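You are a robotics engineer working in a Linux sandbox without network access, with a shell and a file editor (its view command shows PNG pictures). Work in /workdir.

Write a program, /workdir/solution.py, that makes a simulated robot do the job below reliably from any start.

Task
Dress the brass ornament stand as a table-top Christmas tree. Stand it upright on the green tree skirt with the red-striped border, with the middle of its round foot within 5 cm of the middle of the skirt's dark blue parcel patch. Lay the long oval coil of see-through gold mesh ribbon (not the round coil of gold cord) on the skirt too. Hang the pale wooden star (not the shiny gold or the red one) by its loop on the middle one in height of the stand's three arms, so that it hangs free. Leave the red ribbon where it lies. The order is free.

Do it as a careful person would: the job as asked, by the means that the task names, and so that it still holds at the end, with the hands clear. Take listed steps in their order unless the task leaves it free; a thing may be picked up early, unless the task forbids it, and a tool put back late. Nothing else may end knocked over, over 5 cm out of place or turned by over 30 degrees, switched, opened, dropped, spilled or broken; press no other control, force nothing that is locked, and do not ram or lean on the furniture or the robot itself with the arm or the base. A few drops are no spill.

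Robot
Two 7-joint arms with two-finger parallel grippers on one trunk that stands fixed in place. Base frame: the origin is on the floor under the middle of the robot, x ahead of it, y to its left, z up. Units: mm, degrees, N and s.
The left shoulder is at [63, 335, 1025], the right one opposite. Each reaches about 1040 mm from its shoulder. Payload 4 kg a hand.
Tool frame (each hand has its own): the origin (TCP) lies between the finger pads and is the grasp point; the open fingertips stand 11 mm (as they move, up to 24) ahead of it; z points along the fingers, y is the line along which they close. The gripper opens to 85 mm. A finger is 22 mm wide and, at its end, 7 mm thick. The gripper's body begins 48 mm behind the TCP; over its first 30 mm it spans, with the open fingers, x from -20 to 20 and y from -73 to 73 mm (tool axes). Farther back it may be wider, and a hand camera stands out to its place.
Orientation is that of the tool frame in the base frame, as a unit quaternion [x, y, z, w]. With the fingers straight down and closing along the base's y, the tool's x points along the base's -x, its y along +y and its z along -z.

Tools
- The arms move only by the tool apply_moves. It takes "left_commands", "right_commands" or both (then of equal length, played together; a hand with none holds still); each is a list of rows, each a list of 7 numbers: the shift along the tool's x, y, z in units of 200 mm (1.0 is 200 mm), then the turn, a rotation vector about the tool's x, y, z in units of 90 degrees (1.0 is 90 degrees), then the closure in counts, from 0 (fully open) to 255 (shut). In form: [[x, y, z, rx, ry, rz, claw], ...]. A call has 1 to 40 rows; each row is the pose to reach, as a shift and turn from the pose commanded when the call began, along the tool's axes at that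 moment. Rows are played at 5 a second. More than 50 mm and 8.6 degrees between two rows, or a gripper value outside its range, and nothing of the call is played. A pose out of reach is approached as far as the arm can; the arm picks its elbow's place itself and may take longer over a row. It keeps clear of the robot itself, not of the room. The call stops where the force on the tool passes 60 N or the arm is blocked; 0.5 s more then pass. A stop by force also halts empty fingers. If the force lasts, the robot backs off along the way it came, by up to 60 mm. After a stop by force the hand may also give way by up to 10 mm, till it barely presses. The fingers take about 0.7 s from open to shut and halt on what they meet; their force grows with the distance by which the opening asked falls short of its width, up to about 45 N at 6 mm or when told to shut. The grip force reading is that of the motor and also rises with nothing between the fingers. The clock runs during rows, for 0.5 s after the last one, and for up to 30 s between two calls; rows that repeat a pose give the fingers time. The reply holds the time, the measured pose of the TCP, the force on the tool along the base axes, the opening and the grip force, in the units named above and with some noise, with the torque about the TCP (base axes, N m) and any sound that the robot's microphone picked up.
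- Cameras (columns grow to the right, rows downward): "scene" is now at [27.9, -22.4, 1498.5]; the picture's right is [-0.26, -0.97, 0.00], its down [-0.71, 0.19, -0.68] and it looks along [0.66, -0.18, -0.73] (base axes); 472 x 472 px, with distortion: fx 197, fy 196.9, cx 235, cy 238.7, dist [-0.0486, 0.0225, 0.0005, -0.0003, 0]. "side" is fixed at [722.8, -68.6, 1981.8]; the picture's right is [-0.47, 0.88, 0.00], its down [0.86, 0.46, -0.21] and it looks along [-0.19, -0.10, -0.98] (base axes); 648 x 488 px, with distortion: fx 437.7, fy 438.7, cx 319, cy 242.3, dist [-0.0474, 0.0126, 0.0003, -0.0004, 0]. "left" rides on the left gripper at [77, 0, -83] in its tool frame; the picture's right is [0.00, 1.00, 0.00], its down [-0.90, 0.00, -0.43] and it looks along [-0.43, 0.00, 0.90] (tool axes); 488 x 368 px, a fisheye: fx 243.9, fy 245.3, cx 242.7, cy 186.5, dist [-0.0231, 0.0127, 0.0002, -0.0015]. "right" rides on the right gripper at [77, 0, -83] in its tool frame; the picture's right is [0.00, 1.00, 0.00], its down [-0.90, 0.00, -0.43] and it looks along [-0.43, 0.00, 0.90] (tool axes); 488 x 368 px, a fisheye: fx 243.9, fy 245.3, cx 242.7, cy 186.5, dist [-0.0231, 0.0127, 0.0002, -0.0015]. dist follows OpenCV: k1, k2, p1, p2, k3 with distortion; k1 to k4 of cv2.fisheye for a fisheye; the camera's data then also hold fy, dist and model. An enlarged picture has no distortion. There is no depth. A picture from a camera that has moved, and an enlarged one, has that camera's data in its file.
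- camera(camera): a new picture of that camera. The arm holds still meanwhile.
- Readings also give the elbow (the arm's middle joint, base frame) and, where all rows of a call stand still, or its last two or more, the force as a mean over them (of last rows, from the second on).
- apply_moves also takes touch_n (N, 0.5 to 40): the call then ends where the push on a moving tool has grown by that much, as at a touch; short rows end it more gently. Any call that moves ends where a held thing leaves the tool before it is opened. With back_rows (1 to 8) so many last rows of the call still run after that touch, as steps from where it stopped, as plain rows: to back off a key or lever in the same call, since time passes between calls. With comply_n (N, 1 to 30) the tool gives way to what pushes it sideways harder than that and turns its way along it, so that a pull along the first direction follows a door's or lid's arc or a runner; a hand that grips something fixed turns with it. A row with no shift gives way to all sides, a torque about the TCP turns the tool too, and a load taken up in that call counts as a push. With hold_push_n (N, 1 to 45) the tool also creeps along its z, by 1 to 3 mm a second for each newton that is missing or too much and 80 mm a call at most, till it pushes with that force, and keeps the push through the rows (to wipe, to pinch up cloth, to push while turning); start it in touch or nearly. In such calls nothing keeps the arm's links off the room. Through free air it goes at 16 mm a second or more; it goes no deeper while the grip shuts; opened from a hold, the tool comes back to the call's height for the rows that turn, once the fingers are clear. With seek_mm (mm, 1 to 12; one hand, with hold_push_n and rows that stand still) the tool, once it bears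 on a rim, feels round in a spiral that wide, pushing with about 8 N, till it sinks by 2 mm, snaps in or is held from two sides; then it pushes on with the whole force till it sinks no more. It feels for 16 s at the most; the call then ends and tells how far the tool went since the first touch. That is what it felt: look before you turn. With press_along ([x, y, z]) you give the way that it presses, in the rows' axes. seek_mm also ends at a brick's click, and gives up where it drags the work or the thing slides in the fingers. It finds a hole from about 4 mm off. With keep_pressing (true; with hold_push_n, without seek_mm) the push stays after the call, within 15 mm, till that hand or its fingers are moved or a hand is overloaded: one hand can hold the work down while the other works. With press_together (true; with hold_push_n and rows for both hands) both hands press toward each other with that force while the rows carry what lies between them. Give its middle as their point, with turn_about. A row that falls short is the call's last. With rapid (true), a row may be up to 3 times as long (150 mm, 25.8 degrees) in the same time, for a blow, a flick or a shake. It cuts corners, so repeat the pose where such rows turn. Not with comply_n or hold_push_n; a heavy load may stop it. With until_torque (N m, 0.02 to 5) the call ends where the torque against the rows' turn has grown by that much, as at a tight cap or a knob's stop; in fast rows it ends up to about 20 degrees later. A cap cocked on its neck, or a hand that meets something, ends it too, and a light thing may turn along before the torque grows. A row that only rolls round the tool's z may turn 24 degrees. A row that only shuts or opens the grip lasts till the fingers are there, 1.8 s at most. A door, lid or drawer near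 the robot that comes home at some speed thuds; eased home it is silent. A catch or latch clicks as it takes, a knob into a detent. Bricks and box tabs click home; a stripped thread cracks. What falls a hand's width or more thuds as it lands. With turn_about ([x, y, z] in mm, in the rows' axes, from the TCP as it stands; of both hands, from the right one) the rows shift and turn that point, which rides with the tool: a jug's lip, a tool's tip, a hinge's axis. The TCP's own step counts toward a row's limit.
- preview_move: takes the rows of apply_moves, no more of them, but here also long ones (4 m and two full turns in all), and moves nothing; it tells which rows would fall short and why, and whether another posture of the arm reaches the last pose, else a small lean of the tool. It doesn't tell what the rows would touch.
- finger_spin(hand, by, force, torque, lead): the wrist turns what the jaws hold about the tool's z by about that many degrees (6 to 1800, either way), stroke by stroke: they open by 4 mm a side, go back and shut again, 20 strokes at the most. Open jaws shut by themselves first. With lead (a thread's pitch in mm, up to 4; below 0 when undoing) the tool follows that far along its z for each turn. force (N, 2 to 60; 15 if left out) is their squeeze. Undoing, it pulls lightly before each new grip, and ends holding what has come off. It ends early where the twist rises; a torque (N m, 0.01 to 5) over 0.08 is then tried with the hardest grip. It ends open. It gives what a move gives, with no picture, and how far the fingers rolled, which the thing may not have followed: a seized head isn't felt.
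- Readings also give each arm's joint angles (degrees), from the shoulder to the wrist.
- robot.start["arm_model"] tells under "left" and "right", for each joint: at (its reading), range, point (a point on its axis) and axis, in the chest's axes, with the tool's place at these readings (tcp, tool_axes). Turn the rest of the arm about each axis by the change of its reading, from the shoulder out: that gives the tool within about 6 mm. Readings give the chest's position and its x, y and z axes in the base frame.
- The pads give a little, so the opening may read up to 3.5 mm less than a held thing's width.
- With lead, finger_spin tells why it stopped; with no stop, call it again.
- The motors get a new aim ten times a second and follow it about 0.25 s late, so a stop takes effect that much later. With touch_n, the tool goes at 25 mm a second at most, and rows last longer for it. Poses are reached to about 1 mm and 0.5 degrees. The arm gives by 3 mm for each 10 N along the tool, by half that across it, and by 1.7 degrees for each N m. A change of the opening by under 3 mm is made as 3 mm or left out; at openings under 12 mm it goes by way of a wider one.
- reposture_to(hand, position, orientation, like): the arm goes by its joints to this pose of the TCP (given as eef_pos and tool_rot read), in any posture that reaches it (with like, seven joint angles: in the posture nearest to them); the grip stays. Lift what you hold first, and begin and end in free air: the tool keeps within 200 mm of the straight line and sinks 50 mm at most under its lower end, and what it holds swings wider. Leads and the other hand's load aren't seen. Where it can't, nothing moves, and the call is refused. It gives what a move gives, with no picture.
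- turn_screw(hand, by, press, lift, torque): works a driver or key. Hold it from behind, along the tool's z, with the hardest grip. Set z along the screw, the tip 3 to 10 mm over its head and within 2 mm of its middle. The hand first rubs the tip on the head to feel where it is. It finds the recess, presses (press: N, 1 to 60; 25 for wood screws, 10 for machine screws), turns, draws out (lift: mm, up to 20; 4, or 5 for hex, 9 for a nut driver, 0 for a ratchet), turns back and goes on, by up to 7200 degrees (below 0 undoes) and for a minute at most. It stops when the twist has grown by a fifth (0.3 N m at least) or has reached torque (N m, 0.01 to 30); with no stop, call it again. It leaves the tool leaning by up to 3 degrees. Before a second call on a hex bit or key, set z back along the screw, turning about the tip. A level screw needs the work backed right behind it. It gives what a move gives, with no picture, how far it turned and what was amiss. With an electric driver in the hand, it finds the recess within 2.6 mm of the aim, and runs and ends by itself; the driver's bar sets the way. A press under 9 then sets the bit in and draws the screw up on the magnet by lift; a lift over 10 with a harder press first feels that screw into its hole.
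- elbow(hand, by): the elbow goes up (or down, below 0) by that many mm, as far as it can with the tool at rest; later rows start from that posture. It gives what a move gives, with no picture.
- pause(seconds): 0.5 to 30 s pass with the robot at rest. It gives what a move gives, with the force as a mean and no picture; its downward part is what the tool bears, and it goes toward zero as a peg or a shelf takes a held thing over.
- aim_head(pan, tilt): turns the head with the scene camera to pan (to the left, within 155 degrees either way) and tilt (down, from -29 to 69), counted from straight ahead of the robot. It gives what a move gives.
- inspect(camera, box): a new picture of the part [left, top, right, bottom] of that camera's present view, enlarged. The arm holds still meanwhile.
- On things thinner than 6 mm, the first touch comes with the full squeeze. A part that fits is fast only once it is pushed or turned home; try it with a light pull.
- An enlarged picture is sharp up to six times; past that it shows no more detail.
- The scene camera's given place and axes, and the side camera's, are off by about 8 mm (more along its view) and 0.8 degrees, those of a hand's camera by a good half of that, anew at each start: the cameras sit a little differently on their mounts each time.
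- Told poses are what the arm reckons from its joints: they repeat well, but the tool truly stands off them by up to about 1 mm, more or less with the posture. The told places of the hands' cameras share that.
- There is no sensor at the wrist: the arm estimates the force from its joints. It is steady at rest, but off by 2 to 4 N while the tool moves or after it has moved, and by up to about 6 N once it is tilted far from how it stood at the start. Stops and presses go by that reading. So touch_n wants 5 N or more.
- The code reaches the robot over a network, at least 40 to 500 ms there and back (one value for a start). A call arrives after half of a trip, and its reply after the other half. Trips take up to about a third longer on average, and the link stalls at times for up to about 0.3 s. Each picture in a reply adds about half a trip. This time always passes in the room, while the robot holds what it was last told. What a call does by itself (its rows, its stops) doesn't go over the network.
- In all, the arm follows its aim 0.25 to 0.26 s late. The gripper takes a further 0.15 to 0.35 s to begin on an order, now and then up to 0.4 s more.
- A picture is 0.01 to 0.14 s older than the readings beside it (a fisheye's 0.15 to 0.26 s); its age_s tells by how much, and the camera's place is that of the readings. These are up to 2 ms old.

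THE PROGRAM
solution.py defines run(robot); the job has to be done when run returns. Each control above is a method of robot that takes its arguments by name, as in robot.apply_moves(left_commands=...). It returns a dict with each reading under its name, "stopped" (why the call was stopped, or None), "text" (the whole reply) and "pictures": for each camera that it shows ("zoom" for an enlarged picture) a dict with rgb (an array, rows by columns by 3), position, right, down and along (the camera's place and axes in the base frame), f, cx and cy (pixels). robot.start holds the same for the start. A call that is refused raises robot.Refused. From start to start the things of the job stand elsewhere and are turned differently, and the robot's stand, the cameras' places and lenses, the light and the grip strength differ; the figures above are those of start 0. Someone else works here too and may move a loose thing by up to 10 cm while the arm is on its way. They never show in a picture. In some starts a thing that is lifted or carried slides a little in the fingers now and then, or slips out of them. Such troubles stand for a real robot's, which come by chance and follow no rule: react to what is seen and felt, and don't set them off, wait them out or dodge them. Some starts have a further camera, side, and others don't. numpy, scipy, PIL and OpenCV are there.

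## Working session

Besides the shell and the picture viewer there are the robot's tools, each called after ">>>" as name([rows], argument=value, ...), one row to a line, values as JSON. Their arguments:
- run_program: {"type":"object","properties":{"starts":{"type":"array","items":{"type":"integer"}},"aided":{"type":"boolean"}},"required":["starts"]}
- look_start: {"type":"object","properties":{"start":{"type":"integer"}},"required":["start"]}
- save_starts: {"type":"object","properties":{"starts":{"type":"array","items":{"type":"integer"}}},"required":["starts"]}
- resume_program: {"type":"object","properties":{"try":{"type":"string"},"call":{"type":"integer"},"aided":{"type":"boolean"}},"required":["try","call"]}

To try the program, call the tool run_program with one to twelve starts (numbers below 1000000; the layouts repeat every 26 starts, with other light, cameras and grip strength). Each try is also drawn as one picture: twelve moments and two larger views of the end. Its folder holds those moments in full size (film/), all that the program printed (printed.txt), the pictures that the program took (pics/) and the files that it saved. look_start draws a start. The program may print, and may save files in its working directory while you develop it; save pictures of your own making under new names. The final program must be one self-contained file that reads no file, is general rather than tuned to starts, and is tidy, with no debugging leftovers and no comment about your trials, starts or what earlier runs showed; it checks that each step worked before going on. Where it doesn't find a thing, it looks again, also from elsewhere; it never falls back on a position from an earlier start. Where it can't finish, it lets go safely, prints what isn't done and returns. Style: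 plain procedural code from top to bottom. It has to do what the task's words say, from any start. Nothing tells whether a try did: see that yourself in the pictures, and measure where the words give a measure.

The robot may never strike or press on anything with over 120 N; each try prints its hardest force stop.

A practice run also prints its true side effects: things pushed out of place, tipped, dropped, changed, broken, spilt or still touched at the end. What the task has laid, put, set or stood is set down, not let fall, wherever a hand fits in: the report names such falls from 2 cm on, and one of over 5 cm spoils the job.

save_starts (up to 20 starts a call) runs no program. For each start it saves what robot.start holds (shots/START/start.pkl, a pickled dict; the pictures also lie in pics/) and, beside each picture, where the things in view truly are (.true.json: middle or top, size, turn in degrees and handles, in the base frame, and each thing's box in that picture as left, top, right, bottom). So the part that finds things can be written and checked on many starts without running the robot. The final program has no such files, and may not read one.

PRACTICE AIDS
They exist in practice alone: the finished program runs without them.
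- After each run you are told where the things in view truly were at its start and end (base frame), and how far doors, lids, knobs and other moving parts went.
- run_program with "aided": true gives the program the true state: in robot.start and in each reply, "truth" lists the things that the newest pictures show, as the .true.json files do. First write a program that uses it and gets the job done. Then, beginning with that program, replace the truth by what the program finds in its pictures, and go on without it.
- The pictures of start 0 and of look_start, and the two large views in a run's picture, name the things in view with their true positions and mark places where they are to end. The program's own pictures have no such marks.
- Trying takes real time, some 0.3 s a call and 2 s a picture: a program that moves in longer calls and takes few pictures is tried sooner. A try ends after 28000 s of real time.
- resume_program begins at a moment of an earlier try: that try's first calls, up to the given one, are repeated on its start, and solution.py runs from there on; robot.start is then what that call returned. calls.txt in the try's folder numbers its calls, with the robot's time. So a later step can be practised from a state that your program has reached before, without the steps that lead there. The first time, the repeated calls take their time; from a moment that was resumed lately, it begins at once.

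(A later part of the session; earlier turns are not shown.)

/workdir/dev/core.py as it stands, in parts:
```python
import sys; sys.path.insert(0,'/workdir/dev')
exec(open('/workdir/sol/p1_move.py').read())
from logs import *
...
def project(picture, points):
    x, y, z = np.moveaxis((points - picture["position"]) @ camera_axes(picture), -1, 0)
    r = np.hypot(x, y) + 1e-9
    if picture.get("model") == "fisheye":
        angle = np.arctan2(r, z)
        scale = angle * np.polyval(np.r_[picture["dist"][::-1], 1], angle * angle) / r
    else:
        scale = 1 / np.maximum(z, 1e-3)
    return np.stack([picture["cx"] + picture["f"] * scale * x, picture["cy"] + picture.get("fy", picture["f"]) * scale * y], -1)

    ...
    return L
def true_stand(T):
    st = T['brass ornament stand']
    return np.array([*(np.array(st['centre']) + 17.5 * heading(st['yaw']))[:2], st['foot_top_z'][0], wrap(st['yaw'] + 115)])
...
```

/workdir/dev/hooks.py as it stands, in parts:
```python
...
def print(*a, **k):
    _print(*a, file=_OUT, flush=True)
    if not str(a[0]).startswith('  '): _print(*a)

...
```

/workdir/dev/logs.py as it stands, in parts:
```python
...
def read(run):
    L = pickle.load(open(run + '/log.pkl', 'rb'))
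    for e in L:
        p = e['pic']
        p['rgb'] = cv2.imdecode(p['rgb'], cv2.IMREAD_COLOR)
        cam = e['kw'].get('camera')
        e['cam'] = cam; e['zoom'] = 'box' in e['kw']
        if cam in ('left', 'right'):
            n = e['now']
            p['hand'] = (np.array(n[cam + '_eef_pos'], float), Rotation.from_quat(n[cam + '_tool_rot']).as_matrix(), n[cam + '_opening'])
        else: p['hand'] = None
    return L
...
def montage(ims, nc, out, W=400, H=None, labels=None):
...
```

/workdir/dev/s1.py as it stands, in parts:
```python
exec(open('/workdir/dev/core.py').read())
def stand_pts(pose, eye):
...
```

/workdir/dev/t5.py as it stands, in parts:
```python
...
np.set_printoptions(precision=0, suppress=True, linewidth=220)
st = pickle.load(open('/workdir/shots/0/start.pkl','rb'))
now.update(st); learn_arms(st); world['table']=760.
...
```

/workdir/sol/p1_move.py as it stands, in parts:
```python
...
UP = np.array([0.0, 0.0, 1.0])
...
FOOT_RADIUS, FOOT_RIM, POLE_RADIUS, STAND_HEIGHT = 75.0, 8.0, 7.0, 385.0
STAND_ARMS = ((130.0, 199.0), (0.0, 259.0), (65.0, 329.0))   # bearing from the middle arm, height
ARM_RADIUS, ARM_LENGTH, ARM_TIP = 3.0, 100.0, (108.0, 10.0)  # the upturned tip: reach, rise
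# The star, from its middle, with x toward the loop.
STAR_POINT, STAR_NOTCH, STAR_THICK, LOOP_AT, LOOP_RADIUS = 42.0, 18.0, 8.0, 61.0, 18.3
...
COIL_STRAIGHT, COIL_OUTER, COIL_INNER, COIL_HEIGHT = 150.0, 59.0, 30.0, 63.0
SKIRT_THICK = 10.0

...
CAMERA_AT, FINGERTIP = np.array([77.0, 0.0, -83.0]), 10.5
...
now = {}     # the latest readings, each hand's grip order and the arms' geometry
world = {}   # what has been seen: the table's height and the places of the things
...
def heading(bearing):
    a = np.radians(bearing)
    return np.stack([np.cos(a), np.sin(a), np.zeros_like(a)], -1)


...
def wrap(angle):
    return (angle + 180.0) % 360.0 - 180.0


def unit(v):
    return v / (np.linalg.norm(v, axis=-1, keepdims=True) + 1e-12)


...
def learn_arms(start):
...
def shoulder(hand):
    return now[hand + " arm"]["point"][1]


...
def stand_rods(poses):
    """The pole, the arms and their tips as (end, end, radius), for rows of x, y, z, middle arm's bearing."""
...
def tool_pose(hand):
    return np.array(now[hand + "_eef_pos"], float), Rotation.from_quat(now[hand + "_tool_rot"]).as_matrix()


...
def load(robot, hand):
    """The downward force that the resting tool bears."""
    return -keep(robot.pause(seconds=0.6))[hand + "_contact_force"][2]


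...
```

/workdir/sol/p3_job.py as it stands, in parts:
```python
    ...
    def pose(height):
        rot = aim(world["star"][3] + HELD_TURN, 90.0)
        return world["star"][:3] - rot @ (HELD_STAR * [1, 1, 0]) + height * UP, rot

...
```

View /workdir/view/a.png

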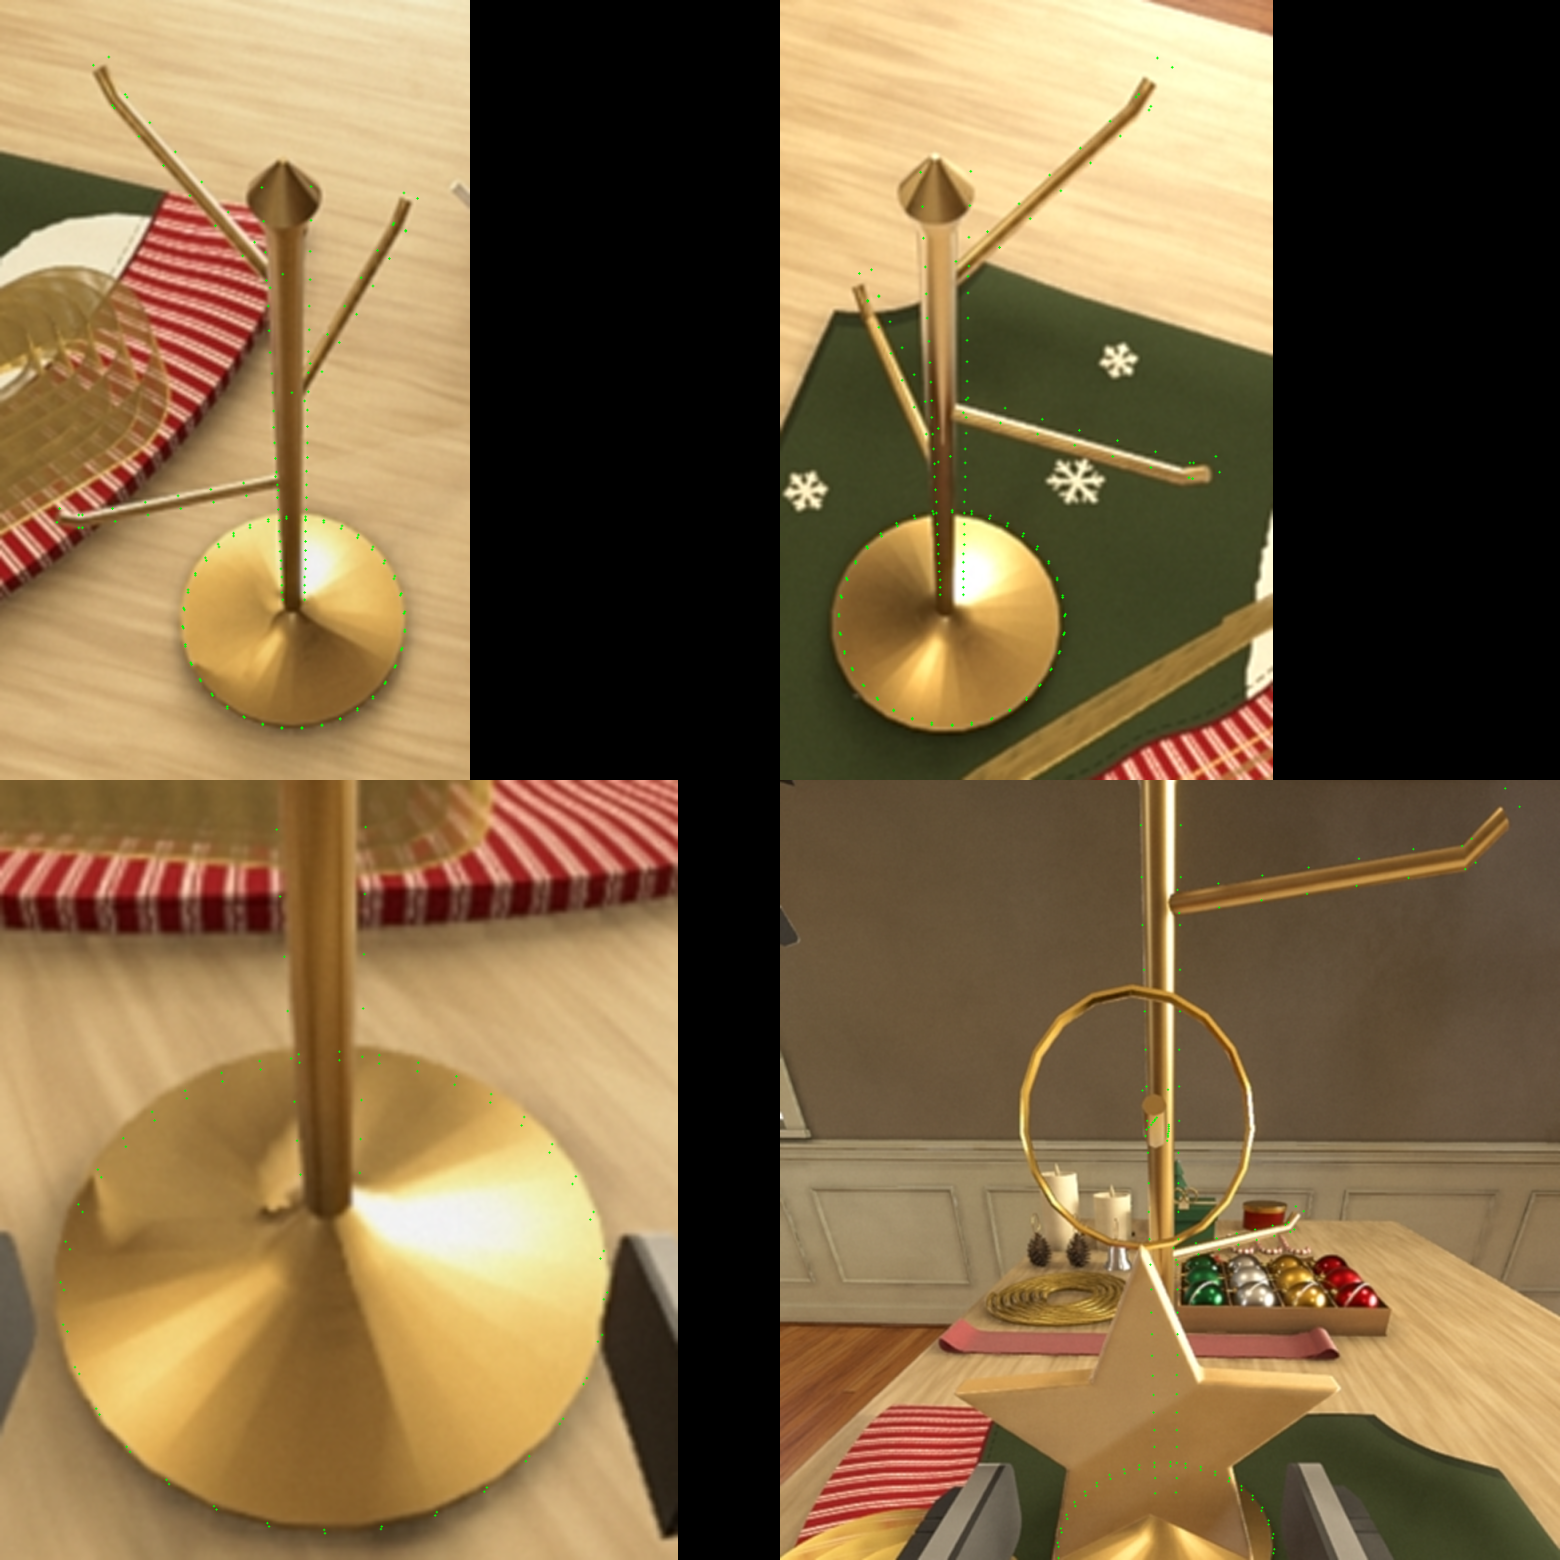

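```bash
cd /workdir; cat > sol/p2_see.py <<'EOF'


# ---------------------------------------------------------------- pictures

def project(picture, points):
    """The pixel places of points, in a fisheye picture or an enlarged one."""
    x, y, z = np.moveaxis((points - picture["position"]).astype(np.float32) @ picture["axes"], -1, 0)
    if picture.get("model") == "fisheye":
        r = np.hypot(x, y) + 1e-6
        angle = np.arctan2(r, z)
        scale = angle * np.polyval(np.float32([*picture["dist"][::-1], 1]), angle * angle) / r
    else:
        scale = 1 / np.maximum(z, 1)
    return np.stack([picture["cx"] + picture["f"] * scale * x, picture["cy"] + picture.get("fy", picture["f"]) * scale * y], -1)


def soften(layer, sigma):
    return cv2.GaussianBlur(layer, (0, 0), sigma) if sigma else layer


def edge_layer(rgb):
    """Each pixel's edge strength against its surroundings, as a vector along twice the edge's normal angle."""
    lab = soften(cv2.cvtColor(rgb / np.float32(255), cv2.COLOR_RGB2Lab), 0.7)
    gx, gy = cv2.Sobel(lab, -1, 1, 0), cv2.Sobel(lab, -1, 0, 1)
    vector = np.stack([(gx * gx - gy * gy).sum(2), 2 * (gx * gy).sum(2)], -1)
    strength = np.sqrt(np.linalg.norm(vector, axis=2)) + 1e-3
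    return vector / (strength * (soften(strength, 3) + np.median(strength)))[..., None]


def free_view(picture, tcp, rot, opening):
    """Which pixels show the room, and neither the gripper nor the lens's rim."""
    rows, columns = np.indices(picture["rgb"].shape[:2])
    x, y = (columns - picture["cx"]) / picture["f"], (rows - picture["cy"]) / picture["f"]
    r = np.hypot(x, y) + 1e-6
    angle = r if picture.get("model") == "fisheye" else np.arctan(r)
    sight = np.stack([x, y, r / np.tan(angle)], -1) @ picture["axes"].T @ rot
    eye, free = (picture["position"] - tcp) @ rot, angle < 1.05
    tip = FINGERTIP + 13 * np.sqrt(max(1 - opening / 85, 0))
    for level in (-11, 0, 12):
        _, across, ahead = np.moveaxis(eye + sight * ((level - eye[0]) / np.minimum(sight[..., :1], -1e-3)), -1, 0)
        outward = np.abs(across) - opening / 2
        free &= (ahead > -28) & ((outward < -2) | (ahead > tip + 2 - np.clip(1.5 * (outward - 9), 0, 27)))
    return free


def develop(picture, hand):
    """Set a hand's picture at its camera's true place and add the layers that the finders work on."""
    tcp, rot = tool_pose(hand)
    picture = dict(picture, axes=np.float32([picture["right"], picture["down"], picture["along"]]).T, edges=edge_layer(picture["rgb"]))
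    if picture.get("model") == "fisheye" and now[hand + "_opening"] > 84.5:
        calibrate(hand, picture)
    picture["position"] = tcp + rot @ now.get(hand + " camera", CAMERA_AT)
    free = free_view(picture, tcp, rot, now[hand + "_opening"])
    red, green, blue = np.moveaxis(np.log(soften(np.float32(picture["rgb"]), 1) + 6), -1, 0)
    tint = np.stack([green, red - green, green - blue], -1)
    bright = free & (green > np.percentile(green[free], 55))
    light, redness, yellowness = np.moveaxis(tint - np.median(tint[bright], axis=0), -1, 0)   # against the table's wood

    def near(value, middle, width):
        return np.exp(-((value - middle) / width) ** 4)

    felt = near(redness, -0.27, 0.16) * near(yellowness, 0.2, 0.25) * (light < -0.3)
    layers = dict(free=1, patch=near(redness, -0.1, 0.2) * near(yellowness, -0.45, 0.3) * (light < -0.6) - felt,
                  skirt=felt + (redness > 0.25) * (yellowness < 0),
                  gold=np.clip(yellowness / 0.25 - 0.3, 0, 1) * near(redness, 0.25 * yellowness, 0.17),
                  wood=near(redness, 0.03, 0.18) * near(yellowness, 0.1, 0.28) * (light > -0.5))
    picture.update({name: np.float32(layer * free) for name, layer in layers.items()}, edges=picture["edges"] * free[..., None])
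    return picture


def sample(picture, name, pixels, sigma=0.0):
    """A layer's values at rows of pixel places, blurred by about so many pixels."""
    sigma = 1.5 ** round(np.log(sigma) / np.log(1.5)) if sigma > 0.6 else 0
    if (name, sigma) not in picture:
        layer = soften(picture[name], sigma)
        picture[name, sigma] = layer - soften(layer, 2.5 * sigma + 4) if name == "edges" else layer
    return cv2.remap(picture[name, sigma], np.float32(np.clip(pixels, -9, 9999)), None, cv2.INTER_LINEAR)


# ---------------------------------------------------------------- fitting outlines

def grid(*axes):
    return np.stack(np.meshgrid(*axes, indexing="ij"), -1).reshape(-1, len(axes)).astype(float)


def strokes(corners, count):
    """A chain of lines cut into strokes, so many to a line; a stroke is a pair of points."""
    corners, t = np.asarray(corners, float), np.arange(count)[:, None, None] / count + [[0], [1 / count]]
    return (corners[:-1, None, None] + t * np.diff(corners, axis=0)[:, None, None]).reshape(-1, 2, 3)


def ring(radius, count, centre):
    return strokes(centre + radius * heading(np.linspace(0, 360, count + 1)), 1)


def placed(points, poses):
    """Points of a level thing, for rows of x, y, z and bearing."""
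    ahead = heading(poses[:, 3])
    axes = np.stack([ahead, heading(poses[:, 3] + 90), UP + 0 * ahead], 1)
    return (points.reshape(-1, 3) @ axes + poses[:, None, :3]).reshape(len(poses), *points.shape)


def agreement(pictures, name, outline, poses, blur=0.0):
    """How well the pictures bear out an outline at each of some poses, and how much of it they show.

    On the edge layer the outline's strokes run along its edges; on a colour layer they cross them from inside.
    """
    sums = np.zeros((2, len(poses)))
    for picture in pictures:
        sigma = blur * picture["f"] / np.linalg.norm(np.median(poses[:, :3], axis=0) - picture["position"])
        for first in range(0, len(poses), 2000):
            ends = project(picture, outline(poses[first:first + 2000], picture["position"]))
            a, b = ends[:, :, 0], ends[:, :, 1]
            shown = sample(picture, "free", a) * sample(picture, "free", b)
            if name == "edges":
                (dx, dy), vector = np.moveaxis(b - a, -1, 0), sample(picture, name, (a + b) / 2, sigma)
                values = (vector[..., 0] * (dy * dy - dx * dx) - 2 * vector[..., 1] * dx * dy) / (dx * dx + dy * dy + 1)
            else:
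                values = sample(picture, name, a, sigma) - sample(picture, name, b, sigma)
            sums[:, first:first + 2000] += (values * shown).mean(1), shown.mean(1)
    return sums[0] / (sums[1] + 0.25), sums[1]


def best_poses(pictures, name, outline, poses, steps, blur, count=5, levels=5):
    """The poses that fit best, the best first, and their scores.

    The best few of the given poses climb, along the step vectors, in ever finer steps and sharper pictures.
    """
    steps, scores, best = np.array(steps, float), agreement(pictures, name, outline, poses, blur)[0], []
    for _ in range(min(count, len(poses))):
        best.append(poses[np.argmax(scores)])
        scores[(np.abs(poses - best[-1]) <= 1.5 * np.abs(steps).max(0))[:, np.any(steps, axis=0)].all(1)] -= 9
    best, moves = np.array(best), grid(*[(0, -1, 1)] * len(steps)) @ steps
    for scale in np.repeat(0.5 ** np.arange(1, levels + 1), 2):
        trials = best[:, None] + scale * moves
        scores = agreement(pictures, name, outline, trials.reshape(-1, poses.shape[1]), blur * scale)[0].reshape(len(best), -1)
        best, scores = trials[np.arange(len(best)), scores.argmax(1)], scores.max(1)
    return best[np.argsort(-scores)], -np.sort(-scores)


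def calibrate(hand, picture):
    """Find the camera's true place on its hand from the open finger pads in all its pictures so far."""
    pad = np.concatenate([strokes([[11, 44, 6], [11, 44, -26.6]], 12), strokes([[11, 49.1, 6], [11, 49.1, -26.6]], 12),
                          strokes([[11, 44, 7.7], [11, 49.1, 7.7]], 3), strokes([[11, 44, -26.6], [11, 49.1, -26.6]], 3),
                          strokes([[9, 42.5, -26.6], [-10.5, 42.5, -26.6], [-10.5, 42.5, 4]], 8),
                          strokes([[-6.5, 42.5, FINGERTIP], [7, 42.5, FINGERTIP]], 5)])
    pads = np.concatenate([pad, pad * [1, -1, 1]])
    now[hand + " edges"] = now.get(hand + " edges", 0) + picture["edges"]
    view = dict(picture, position=np.zeros(3), axes=np.float32(tool_pose(hand)[1].T @ picture["axes"]),
                edges=now[hand + " edges"], free=np.ones(picture["rgb"].shape[:2], np.float32))
    places = CAMERA_AT + grid(np.arange(-14, 15, 2), np.arange(-14, 15, 2), np.arange(-21, 22, 3))
    now[hand + " camera"] = best_poses([view], "edges", lambda eyes, _: pads - eyes[:, None, None], places, 2.5 * np.eye(3), 0.9)[0][0]


def table_places(near, reach, step):
    """Places on the table's top or the skirt: all within the arms' reach, or those near a place."""
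    span = np.arange(-reach, reach + 1, step)
    xy = grid(np.arange(250, 1100, step), np.arange(-850, 850, step)) if near is None else near[:2] + grid(span, span)
    return np.c_[xy, world["table"] + SKIRT_THICK * (skirt_depth(xy) > 0)]


def skirt_depth(places):
    """How far places lie inside the skirt's outline."""
    corners = world["skirt"]
    inward = unit(np.roll(corners, -1, axis=0) - corners) @ [[0, 1], [-1, 0]]
    return (places[..., :2] @ inward.T - (corners * inward).sum(1)).min(-1)


def with_bearings(places, bearings):
    return np.c_[np.repeat(places[:, :3], len(bearings), axis=0), np.tile(bearings, len(places))]


def free_steps(picture, pose, step, turn):
    """Step vectors across and along the line of sight, and round the upright."""
    sight = unit(pose[:3] - picture["position"])
    across = unit(np.cross(sight, picture["axes"][:, 1]))
    return np.block([[step * np.array([across, np.cross(sight, across), 3 * sight]), np.zeros((3, 1))], [0, 0, 0, turn]])


# ---------------------------------------------------------------- finding the things

def find_skirt(pictures):
    """Find the parcel patch from several sides, and so the table's height; then trace the skirt round it."""
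    side = np.stack([grid([PATCH_HALF + offset], np.linspace(-0.8, 0.8, 5) * PATCH_HALF, [0]) for offset in (-7, 7)], 1)
    square = placed(side, with_bearings(np.zeros((1, 3)), [0, 90, 180, 270])).reshape(-1, 2, 3)
    spokes = np.stack([radius * heading(np.arange(22.5, 360, 45)) for radius in (0.7 * PATCH_HALF, 2 * PATCH_HALF)], 1)
    places = grid(np.arange(300, 1050, 20), np.arange(-600, 600, 20), np.arange(-500, 0, 25) + shoulder("left")[2], [0])
    rough, _ = best_poses(pictures, "patch", lambda p, _: placed(spokes, p), places, np.diag([20, 20, 25, 0])[:3], 10, levels=2)
    poses, scores = best_poses(pictures, "patch", lambda p, _: placed(square, p), with_bearings(rough, np.arange(0, 90, 10)),
                               np.diag([8, 8, 12, 10]), 8, levels=4)
    patch = poses[0, :3]
    if scores[0] < 0.6 or agreement(pictures, "patch", lambda p, _: placed(square, p), poses[:1])[1] < 1.9:
        return False
    span = np.arange(-600, 601, 5)
    ground = (patch + grid(span, span, [0])).reshape(len(span), len(span), 3)
    votes, shown = (sum(sample(p, name, project(p, ground)) for p in pictures) for name in ("skirt", "free"))
    cloth = cv2.morphologyEx(np.uint8(votes > 0.5 * shown + 0.1), cv2.MORPH_CLOSE, np.ones((4, 4)))
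    _, labels = cv2.connectedComponents(cv2.morphologyEx(cloth, cv2.MORPH_OPEN, np.ones((3, 3))))
    round_patch = labels[(np.linalg.norm(ground - patch, axis=2) < 2 * PATCH_HALF) & (labels > 0)]
    outline = cv2.convexHull(np.float32(ground[labels == np.bincount(round_patch).argmax()][:, :2]))
    world.update(patch=patch, table=patch[2] - SKIRT_THICK, skirt=np.float64(outline[:, 0]))
    return True


def coil_outline(poses, eye):
    """Strokes across the coil's silhouette: its lower rim on the side of the eye, its upper rim on the far side."""
    bearings = np.r_[np.linspace(-75, 75, 7), [90] * 7, np.linspace(105, 255, 7), [270] * 7]
    middles = COIL_STRAIGHT * np.r_[[1] * 7, np.linspace(1, -1, 7), [-1] * 7, np.linspace(-1, 1, 7)][:, None] * heading(0.0)
    ends = placed(np.stack([middles + (COIL_OUTER + offset) * heading(bearings) for offset in (-12, 8)], 1), poses)
    far = ((ends[:, :, 1] - ends[:, :, 0]) * (eye - ends.mean(2))).sum(-1) < 0
    return ends + COIL_HEIGHT * far[..., None, None] * UP


def find_coil(pictures, near=None):
    """The coil's middle and the bearing of its long axis, away from the robot."""
    poses = with_bearings(table_places(near, 140, 20), np.arange(-90, 90, 7.5))
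    poses, scores = best_poses(pictures, "gold", coil_outline, poses, np.diag([20, 20, 0, 7.5])[[0, 1, 3]], 14, levels=3)
    return poses[0], scores


def rod_edges(rod, count, eye):
    """Strokes along both edges of a rod's silhouette, for rows of rods."""
    a, b, radius = rod
    along = a[:, None, None] + (b - a)[:, None, None] * strokes([0 * UP, UP], count)[..., 2:]
    side = radius * unit(np.cross(b - a, a - eye))[:, None, None]
    return np.concatenate([along + side, along - side], 1)


def post_outline(poses, eye):
    return np.concatenate([placed(ring(FOOT_RADIUS, 18, FOOT_RIM * UP), poses), rod_edges(stand_rods(poses)[0], 7, eye)], 1)


def stand_outline(poses, eye):
    rods = [rod_edges(rod, count, eye) for rod, count in zip(stand_rods(poses), (20, 7, 1, 7, 1, 7, 1))]
    return np.concatenate([placed(ring(FOOT_RADIUS, 36, FOOT_RIM * UP), poses), *rods], 1)


def find_stand(pictures, near=None):
    """The middle of the upright stand's underside and the bearing of its middle arm."""
    posts, _ = best_poses(pictures, "edges", post_outline, with_bearings(table_places(near, 138, 6), [0]),
                          np.diag([6, 6, 0, 0])[:2], 3, count=8, levels=2)
    poses, scores = best_poses(pictures, "edges", stand_outline, with_bearings(posts, np.arange(0, 360, 3)),
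                               np.diag([4, 4, 5, 4]), 2.5, count=8)
    return poses[0], scores


def star_edges(count):
    """Strokes round the star's upper face, and round its loop."""
    corners = np.resize([STAR_POINT, STAR_NOTCH], 11)[:, None] * heading(np.arange(11) * 36.0) + STAR_THICK * UP
    return np.concatenate([strokes(corners, count), ring(LOOP_RADIUS, 5 * count + 1, [LOOP_AT, 0, STAR_THICK / 2])])


def find_star(pictures, near=None):
    """The middle of the lying wooden star's underside and the bearing of its loop."""
    places, face, whole = table_places(near, 130, 5), star_edges(2)[:20], star_edges(4)
    spots = places[:, None] + np.r_[0 * UP[None], 14 * heading(np.arange(0.0, 360, 60))] + STAR_THICK * UP
    wood, shown = (sum(np.concatenate([sample(p, name, project(p, part)) for part in np.array_split(spots, 4)]).mean(1) for p in pictures)
                   for name in ("wood", "free"))
    places = places[wood > 0.6 * shown + 0.2]
    if not len(places):
        return None
    faces, _ = best_poses(pictures, "edges", lambda p, _: placed(face, p), with_bearings(places, np.arange(0, 72, 12)),
                          np.diag([5, 5, 0, 12])[[0, 1, 3]], 2.5, count=12, levels=2)
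    poses = (faces[:, None] + grid([0], [0], [0], np.arange(0, 360, 72))).reshape(-1, 4)
    poses, scores = best_poses(pictures, "edges", lambda p, _: placed(whole, p), poses, free_steps(pictures[-1], faces[0], 2.5, 5), 1.5, count=10)
    return poses[0], scores
EOF
sed -i 's/^FOOT_RADIUS, FOOT_RIM, POLE_RADIUS, STAND_HEIGHT = .*/FOOT_RADIUS, FOOT_RIM, POLE_RADIUS, STAND_HEIGHT = 75.0, 2.0, 6.0, 385.0/; s/^ARM_RADIUS, ARM_LENGTH, ARM_TIP = 3.0, 100.0, (108.0, 10.0)/ARM_RADIUS, ARM_LENGTH, ARM_TIP = 2.5, 100.0, (107.0, 7.5) /; s/^SKIRT_THICK = 10.0/SKIRT_THICK, PATCH_HALF = 10.0, 45.0/' sol/p1_move.py
cat > dev/see.py <<'EOF'
import sys; sys.path.insert(0,'/workdir/dev')
exec(open('/workdir/sol/p1_move.py').read()); exec(open('/workdir/sol/p2_see.py').read())
from logs import *
import glob, pickle, time
np.set_printoptions(precision=1, suppress=True, linewidth=220)
_src=open('/workdir/dev/core.py').read()
exec(_src[_src.index('def true_stand'):])
_st=pickle.load(open('/workdir/shots/0/start.pkl','rb'))
def begin():
    now.clear(); world.clear(); learn_arms(_st)
def dev(e):
    now.update(e['now']); p=dict(e['pic']); return develop(p,e['cam'])
def err(a,b):
    if a is None: return None
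    d=np.array(a)-b; d[3]=wrap(d[3]); return d
def f2(s): return ' '.join('%.2f'%v for v in np.ravel(s))
EOF
cat > dev/v1.py <<'EOF'
exec(open('/workdir/dev/see.py').read())
for r in sys.argv[1:]:
    L=read(r); begin(); t0=time.time()
    P=[dev(e) for e in L[:4]]; t1=time.time()
    T=L[3]['truth']; c=np.array(T['tree skirt']['centre'],float)
    ok=find_skirt(P); t2=time.time()
    apex=c+[249,245,0]; tp=np.vstack([apex+560*heading(np.array([181.,200,225,250,269])),apex+[-300,0,0],apex+[0,-300,0]])
    print(r,ok,'cam',now['left camera']-CAMERA_AT,now['right camera']-CAMERA_AT,'patch',world['patch']-np.r_[c[:2]+[-34,84],770],'outline',skirt_depth(tp),'t %.1f %.1f'%(t1-t0,t2-t1))
    for f,tr in ((find_coil,true_coil),(find_stand,true_stand),(find_star,true_star)):
        t0=time.time(); p,s=f(P); print('    ',f.__name__,err(p,tr(T)),f2(s),'t %.1f'%(time.time()-t0))
EOF
export OMP_NUM_THREADS=1; python3 dev/v1.py runs/012_start29 runs/011_start0
```

```text
runs/012_start29 True cam [ 3.6 -1.9 -1.3] [-2.3 -3.3 -4.4] patch [-1.5 13.5  0.5] outline [-10.4  -8.7  -7.   -4.2  -6.5  -0.1  -6.8] t 0.8 0.4
     find_coil [-295.5  229.     0.5   -6.4] 0.43 0.43 0.40 0.40 0.34 t 2.8
     find_stand [-3.8 -0.6  3.6 -1. ] 0.48 0.48 0.44 0.39 0.39 0.37 0.37 0.36 t 2.0
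     find_star [   1.2    3.5   -2.4 -145.1] 0.32 0.32 0.31 0.30 0.28 0.23 0.21 0.21 0.20 0.18 t 2.9
runs/011_start0 True cam [-4.7  6.1  9. ] [ 0.2 -1.9  1.7] patch [-9.5 15.   0.5] outline [ -2.4  -1.9  -6.   -6.4 -11.4  -0.4  -7.6] t 0.6 0.3
     find_coil [-335.5 -926.     0.5   46.1] 0.43 0.43 0.42 0.37 0.35 t 2.9
     find_stand [0.  0.5 2.7 1.5] 0.45 0.44 0.39 0.38 0.38 0.38 0.38 0.38 t 2.0
     find_star [ -2.1  -0.5  -0.1 -71.4] 0.49 0.48 0.47 0.46 0.45 0.20 0.20 0.18 0.18 0.18 t 2.8
```

```bash
cd /workdir; cat > dev/v2.py <<'EOF'
exec(open('/workdir/dev/see.py').read())
r=sys.argv[1]
L=read(r); begin()
P=[dev(e) for e in L[:4]]
T=L[3]['truth']; c=np.array(T['tree skirt']['centre'],float); patch=np.r_[c[:2]+[-34,84],770]
ims=[]
for p in P:
    g=np.arange(100,-100,-0.5); G=(patch+grid(g,g,[0])).reshape(400,400,3); uv=project(p,G)
    im=cv2.remap(p['rgb'],uv,None,cv2.INTER_CUBIC); im=(255*(im/255)**0.7).astype(np.uint8); im[::20,::20]=255; im[200,:]=255; im[:,200]=255
    ims.append(im)
for n in ('patch','gold','wood'):
    for p in P: ims.append(np.where(p['free']>0,p[n]*(127 if n=='patch' else 255)+(127 if n=='patch' else 0),60))
montage(ims,4,'a',400,330)
EOF
python3 dev/v2.py runs/012_start29
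```

```text
(no output)
```

View /workdir/view/a.png

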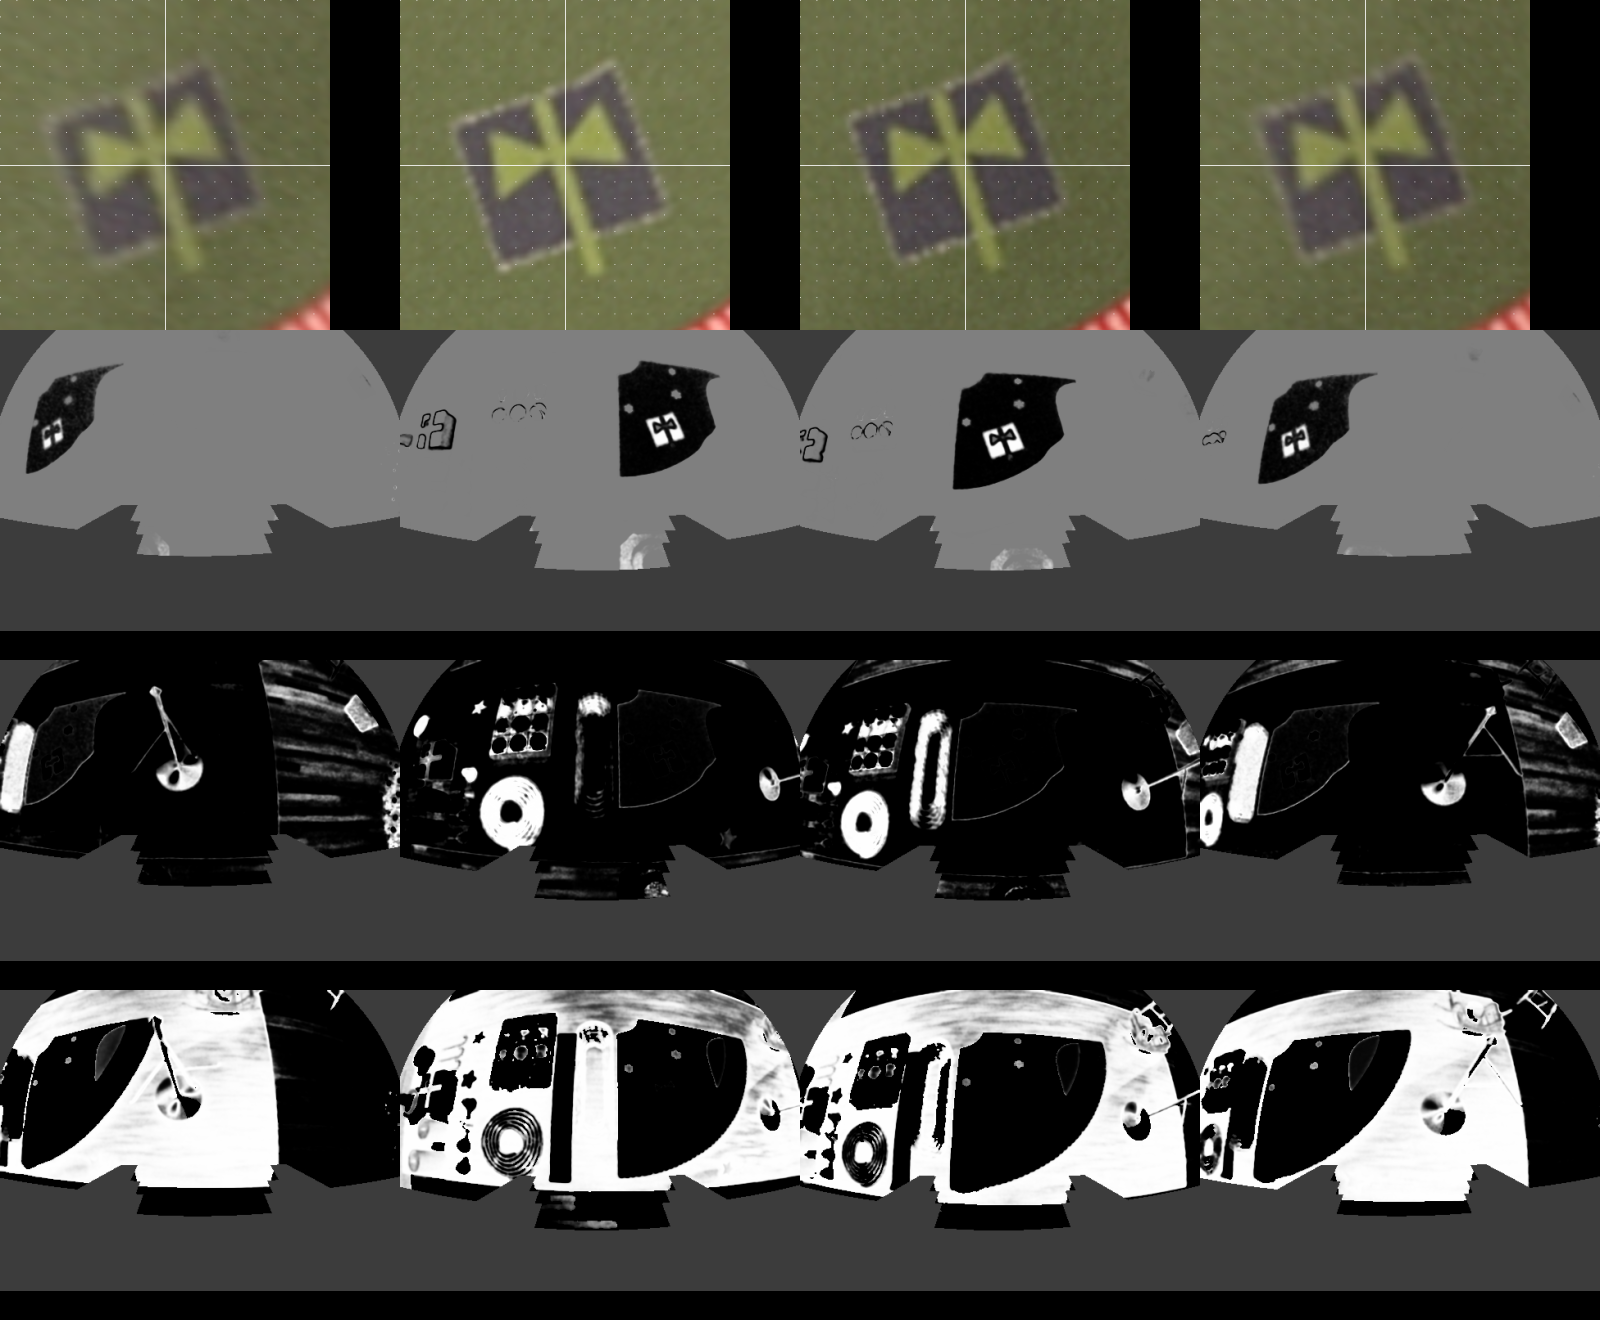

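```bash
cd /workdir; python3 - <<'EOF'
s=open('sol/p2_see.py').read()
s=s.replace("return sums[0] / (sums[1] + 0.25), sums[1]","return 2 * sums[0] / (sums[1] + len(pictures)), sums[1]")
s=s.replace('''    side = np.stack([grid([PATCH_HALF + offset], np.linspace(-0.8, 0.8, 5) * PATCH_HALF, [0]) for offset in (-7, 7)], 1)
    square = placed(side, with_bearings(np.zeros((1, 3)), [0, 90, 180, 270])).reshape(-1, 2, 3)
    spokes = np.stack([radius * heading(np.arange(22.5, 360, 45)) for radius in (0.7 * PATCH_HALF, 2 * PATCH_HALF)], 1)
''','''    corners = np.array([[1, 1, 0], [-1, 1, 0], [-1, -1, 0], [1, -1, 0], [1, 1, 0]])
    square = np.stack([strokes(corners * (PATCH_HALVES + offset), 8).mean(1) for offset in (-5, 5)], 1)
    spokes = np.stack([radius * heading(np.arange(0.0, 360, 30)) for radius in (38, 90)], 1)
''')
s=s.replace("np.arange(0, 90, 10)),","np.arange(0, 180, 10)),").replace("np.diag([8, 8, 12, 10]), 8, levels=4)","np.diag([10, 10, 12, 10]), 8)").replace("< 2 * PATCH_HALF)","< 90)")
s=s.replace("    world.update(patch=patch,","    print(scores)\n    world.update(patch=patch,")
open('sol/p2_see.py','w').write(s)
s=open('sol/p1_move.py').read()
s=s.replace("SKIRT_THICK, PATCH_HALF = 10.0, 45.0","# The skirt's thickness, and half the sides of its parcel patch.\nSKIRT_THICK, PATCH_HALVES = 10.0, np.array([46.0, 51.0, 0.0])")
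open('sol/p1_move.py','w').write(s)
EOF
export OMP_NUM_THREADS=1; python3 dev/v1.py runs/011_* runs/012_start2* runs/012_start3[23] > /tmp/a.txt & python3 dev/v1.py runs/012_start3[4-9] runs/012_start4* > /tmp/b.txt; wait; cat /tmp/a.txt /tmp/b.txt
```

```text
[1.3 1.3 1.3 0.7 0.7]
runs/011_start0 True cam [-4.7  6.1  9. ] [ 0.2 -1.9  1.7] patch [-7.   5.1  2.1] outline [ -1.9  -2.3  -4.3  -6.4 -10.   -0.3  -9.9] t 0.8 0.6
     find_coil [-28.    4.    2.1  -1.7] 0.37 0.36 0.35 0.34 0.32 t 3.0
     find_stand [0.3 0.3 2.4 1.6] 0.41 0.40 0.35 0.34 0.34 0.34 0.34 0.33 t 2.0
     find_star [  -2.5   -0.4    0.1 -142.8] 0.49 0.48 0.48 0.47 0.47 0.21 0.20 0.20 0.19 0.19 t 2.8
[0.9 0.9 0.9 0.6 0.6]
runs/011_start2 True cam [-2.5 -2.7  1.6] [-0.2 -4.9 -5.1] patch [-1.7  8.2  0.9] outline [-10.2 -10.  -10.2 -12.  -12.1   4.8  -7.2] t 0.7 0.6
     find_coil [ 4.5 11.5  0.9  2.1] 0.40 0.40 0.33 0.31 0.23 t 3.0
     find_stand [ 2.4  1.1 -1.  -0.8] 0.44 0.35 0.35 0.35 0.35 0.34 0.34 0.34 t 2.0
     find_star [  6.1   2.9  -0.3 143.5] 0.31 0.29 0.28 0.28 0.27 0.21 0.20 0.20 0.19 0.19 t 2.7
[1.2 1.2 1.2 0.7 0.7]
runs/011_start4 True cam [ 4.6 -1.1 -2.8] [-2.6  0.4 12.1] patch [-0.1  6.  -0.1] outline [-6.8 -7.5 -6.2 -7.1 -4.9  0.9 -5.4] t 0.7 0.6
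     find_coil [ 4.5  4.  -0.1  1.1] 0.38 0.38 0.34 0.31 0.21 t 3.0
     find_stand [ 0.  -0.9 -0.4 -0.4] 0.52 0.52 0.41 0.41 0.40 0.40 0.40 0.39 t 2.0
     find_star [  2.2   2.   -2.1 144. ] 0.48 0.46 0.46 0.45 0.43 0.23 0.21 0.20 0.20 0.20 t 2.6
[1.3 1.3 1.3 0.8 0.7]
runs/011_start5 True cam [ 1.3 -2.9  4.2] [-2.2 -3.1 -6.3] patch [-0.4  0.1  2.9] outline [-11.5  -6.   -5.4  -3.3  -1.2  -7.9  -3.3] t 0.7 0.5
     find_coil [-18.  -13.5   2.9   3.9] 0.34 0.34 0.34 0.30 0.28 t 3.0
     find_stand [ 0.  -1.   8.8 -2.8] 0.51 0.51 0.43 0.42 0.42 0.41 0.41 0.39 t 2.0
     find_star [   1.9   -4.     6.6 -144.3] 0.47 0.46 0.46 0.45 0.45 0.22 0.22 0.21 0.20 0.19 t 2.8
[1.  1.  1.  0.8 0.8]
runs/012_start27 True cam [-3.6 -0.9 -1.8] [  3.    4.1 -10.8] patch [2.1 7.2 8.6] outline [ -9.  -12.4 -12.2 -10.4 -11.2  -0.8 -10.9] t 0.7 0.6
     find_coil [-23.   -6.    8.6   3.9] 0.36 0.34 0.33 0.32 0.28 t 2.9
     find_stand [-1.3  3.   2.4 -0.2] 0.34 0.33 0.27 0.26 0.26 0.26 0.23 0.22 t 2.0
     find_star [  -0.7    3.9   -0.9 -145.1] 0.31 0.29 0.28 0.27 0.27 0.27 0.27 0.27 0.26 0.26 t 3.0
[1.1 1.1 1.1 0.6 0.6]
runs/012_start29 True cam [ 3.6 -1.9 -1.3] [-2.3 -3.3 -4.4] patch [0.8 4.1 1. ] outline [-12.7  -8.5  -9.1  -5.1  -7.4  -3.   -9.3] t 0.7 0.6
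     find_coil [ 2.   1.5  1.  -1.7] 0.35 0.34 0.34 0.26 0.26 t 3.1
     find_stand [-3.7 -0.6  3.7 -1.1] 0.46 0.46 0.43 0.37 0.37 0.36 0.36 0.35 t 2.0
     find_star [   1.1    3.3   -2.7 -145.1] 0.30 0.29 0.29 0.28 0.28 0.24 0.24 0.22 0.21 0.20 t 2.9
[1.2 1.2 0.7 0.7 0.7]
runs/012_start32 True cam [ 1.2  5.  -0.5] [-5.1 -0.5 14.3] patch [ 2.1  3.2 -1.6] outline [-9.  -7.8 -6.4 -4.9 -2.1 -1.8 -0.8] t 0.6 0.5
     find_coil [-15.5   6.5  -1.6  -2.7] 0.38 0.35 0.31 0.30 0.25 t 2.9
     find_stand [ 0.6 -1.2  2.8  0.2] 0.47 0.47 0.43 0.41 0.41 0.41 0.40 0.40 t 2.0
     find_star [ 2.3 -1.7  0.2 71.5] 0.46 0.45 0.45 0.44 0.44 0.21 0.21 0.21 0.21 0.20 t 2.5
[1.3 1.3 0.8 0.8 0.8]
runs/012_start33 True cam [-1.  -1.6  2. ] [-4.  -4.7 -3.7] patch [ 0.5  3.5 -3.1] outline [-7.4 -6.4 -4.9 -4.  -2.4 -1.5  0. ] t 0.7 0.6
     find_coil [-0.5  1.5 -3.1  1.1] 0.40 0.39 0.38 0.30 0.28 t 3.1
     find_stand [ 0.2 -1.   0.5  0. ] 0.54 0.54 0.47 0.47 0.46 0.46 0.45 0.44 t 2.1
     find_star [  1.8  -1.8  -2.7 -72.5] 0.48 0.46 0.46 0.45 0.44 0.27 0.26 0.25 0.21 0.21 t 3.0
[1.3 1.3 1.2 0.8 0.7]
runs/012_start34 True cam [ 8.2  3.6 -1.2] [-2.5 -2.2  4.2] patch [ 3.3  8.5 -1.6] outline [-10.2 -10.6 -10.4 -10.4  -7.4   5.5   3. ] t 0.8 0.6
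     find_coil [-15.5  14.   -1.6  -2.7] 0.38 0.38 0.36 0.33 0.26 t 3.0
     find_stand [ 2.3  0.5 -1.2  1. ] 0.49 0.45 0.40 0.39 0.38 0.38 0.38 0.37 t 2.0
     find_star [   3.1    2.3   -2.4 -143.7] 0.43 0.42 0.41 0.41 0.41 0.23 0.21 0.21 0.21 0.21 t 2.7
[1.3 1.3 1.3 1.3 0.7]
runs/012_start35 True cam [-4.  -5.   4.2] [ 2.3  1.8 -8.3] patch [-0.8  4.1  7.1] outline [-11.2  -8.1  -8.   -5.1  -8.   -0.9  -1.4] t 0.7 0.6
     find_coil [-158.  -991.     7.1   80.8] 0.39 0.39 0.39 0.38 0.34 t 2.9
     find_stand [-2.2  4.   9.6 -0.2] 0.41 0.39 0.38 0.37 0.36 0.36 0.35 0.34 t 2.0
     find_star [   3.1    2.4    5.3 -144.2] 0.31 0.30 0.29 0.27 0.26 0.22 0.22 0.22 0.20 0.20 t 3.1
[1.2 1.2 1.2 0.7 0.7]
runs/012_start36 True cam [-3.9 -0.1  2.1] [ 1.1  2.4 -0.5] patch [-1.4  4.1 -3.8] outline [-5.5 -6.4 -7.6 -4.9 -3.   0.9 -4. ] t 0.7 0.6
     find_coil [-5.5  1.5 -3.8  0.2] 0.37 0.36 0.36 0.35 0.32 t 3.0
     find_stand [-1.2 -0.5  3.9 -0.1] 0.52 0.52 0.47 0.43 0.43 0.43 0.42 0.41 t 2.0
     find_star [   0.3   -1.7   -2.9 -143.1] 0.41 0.40 0.39 0.38 0.38 0.21 0.21 0.18 0.18 0.17 t 2.8
[1.2 1.2 0.7 0.7 0.7]
runs/012_start37 True cam [ 2.5 -2.2 -2.8] [ 3.7 -1.6 -9. ] patch [ 3.9  3.2 -2.8] outline [-10.9  -9.6  -7.1  -2.4  -2.1   0.1  -1.4] t 0.7 0.6
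     find_coil [ 2.   1.5 -2.8  0.2] 0.42 0.42 0.38 0.35 0.32 t 3.0
     find_stand [-2.3 -1.5  1.8 -0.6] 0.38 0.37 0.27 0.27 0.27 0.26 0.26 0.25 t 2.0
     find_star [   3.    -0.7    0.8 -144. ] 0.46 0.45 0.44 0.43 0.40 0.23 0.22 0.22 0.20 0.19 t 2.6
[1.2 1.2 0.7 0.7 0.6]
runs/012_start39 True cam [-0.5  5.1  0.2] [ 1.8 -1.2  0.5] patch [ 1.8 10.4 -4.1] outline [ -8.7  -9.8 -14.2 -13.5  -9.3   7.3  -1.2] t 0.7 0.6
     find_coil [-0.5 11.5 -4.1 -0.8] 0.36 0.36 0.32 0.31 0.23 t 2.9
     find_stand [ 7.6 -2.3 -7.2  0.6] 0.40 0.40 0.37 0.37 0.37 0.36 0.36 0.36 t 2.0
     find_star [   2.8    3.8   -5.  -144. ] 0.47 0.46 0.46 0.44 0.44 0.26 0.23 0.23 0.22 0.22 t 2.7
[1.2 1.2 1.2 0.7 0.7]
runs/012_start42 True cam [-2.2  3.8  0.2] [-2.9  0.4  0.2] patch [-1.7 10.4 -7.5] outline [ -5.2  -6.5  -8.2 -11.5 -14.3   7.2  -2. ] t 0.7 0.6
     find_coil [-13.    9.   -7.5   1.1] 0.44 0.44 0.44 0.42 0.26 t 3.2
     find_stand [ 1.2  1.7 -2.5  1.9] 0.39 0.34 0.34 0.34 0.34 0.33 0.33 0.33 t 2.2
     find_star [  -1.5    0.8  -11.6 -141. ] 0.32 0.30 0.29 0.29 0.29 0.21 0.20 0.20 0.20 0.19 t 3.2
[1.2 1.2 1.2 0.7 0.7]
runs/012_start43 True cam [-2.5  5.   0. ] [-2.   5.2  5.6] patch [-4.8  6.9  3.2] outline [ -7.1  -4.1  -7.1  -9.5 -15.9   1.6 -15.1] t 0.6 0.5
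     find_coil [-3.   9.   3.2  3. ] 0.35 0.35 0.33 0.33 0.25 t 3.0
     find_stand [-2.7  3.1 -0.   1.5] 0.49 0.49 0.49 0.44 0.44 0.44 0.43 0.43 t 2.1
     find_star [-2.2  3.1  2.9  0.9] 0.48 0.46 0.45 0.45 0.45 0.20 0.20 0.18 0.17 0.17 t 2.6
[1.3 1.3 1.3 0.9 0.9]
runs/012_start47 True cam [-0.5  1.7  6.2] [ 0.5 -1.2  5.2] patch [-0.8  8.8  3. ] outline [ -6.2  -7.9 -11.3 -10.  -12.7   5.7  -1.1] t 0.7 0.6
     find_coil [-23.    1.5   3.    3. ] 0.40 0.39 0.39 0.37 0.29 t 3.1
     find_stand [ 3.2  0.3 -0.8  1.1] 0.45 0.45 0.40 0.39 0.38 0.38 0.38 0.38 t 2.1
     find_star [3.3 2.1 0.4 0.8] 0.41 0.40 0.38 0.38 0.37 0.21 0.21 0.19 0.18 0.18 t 3.1
```

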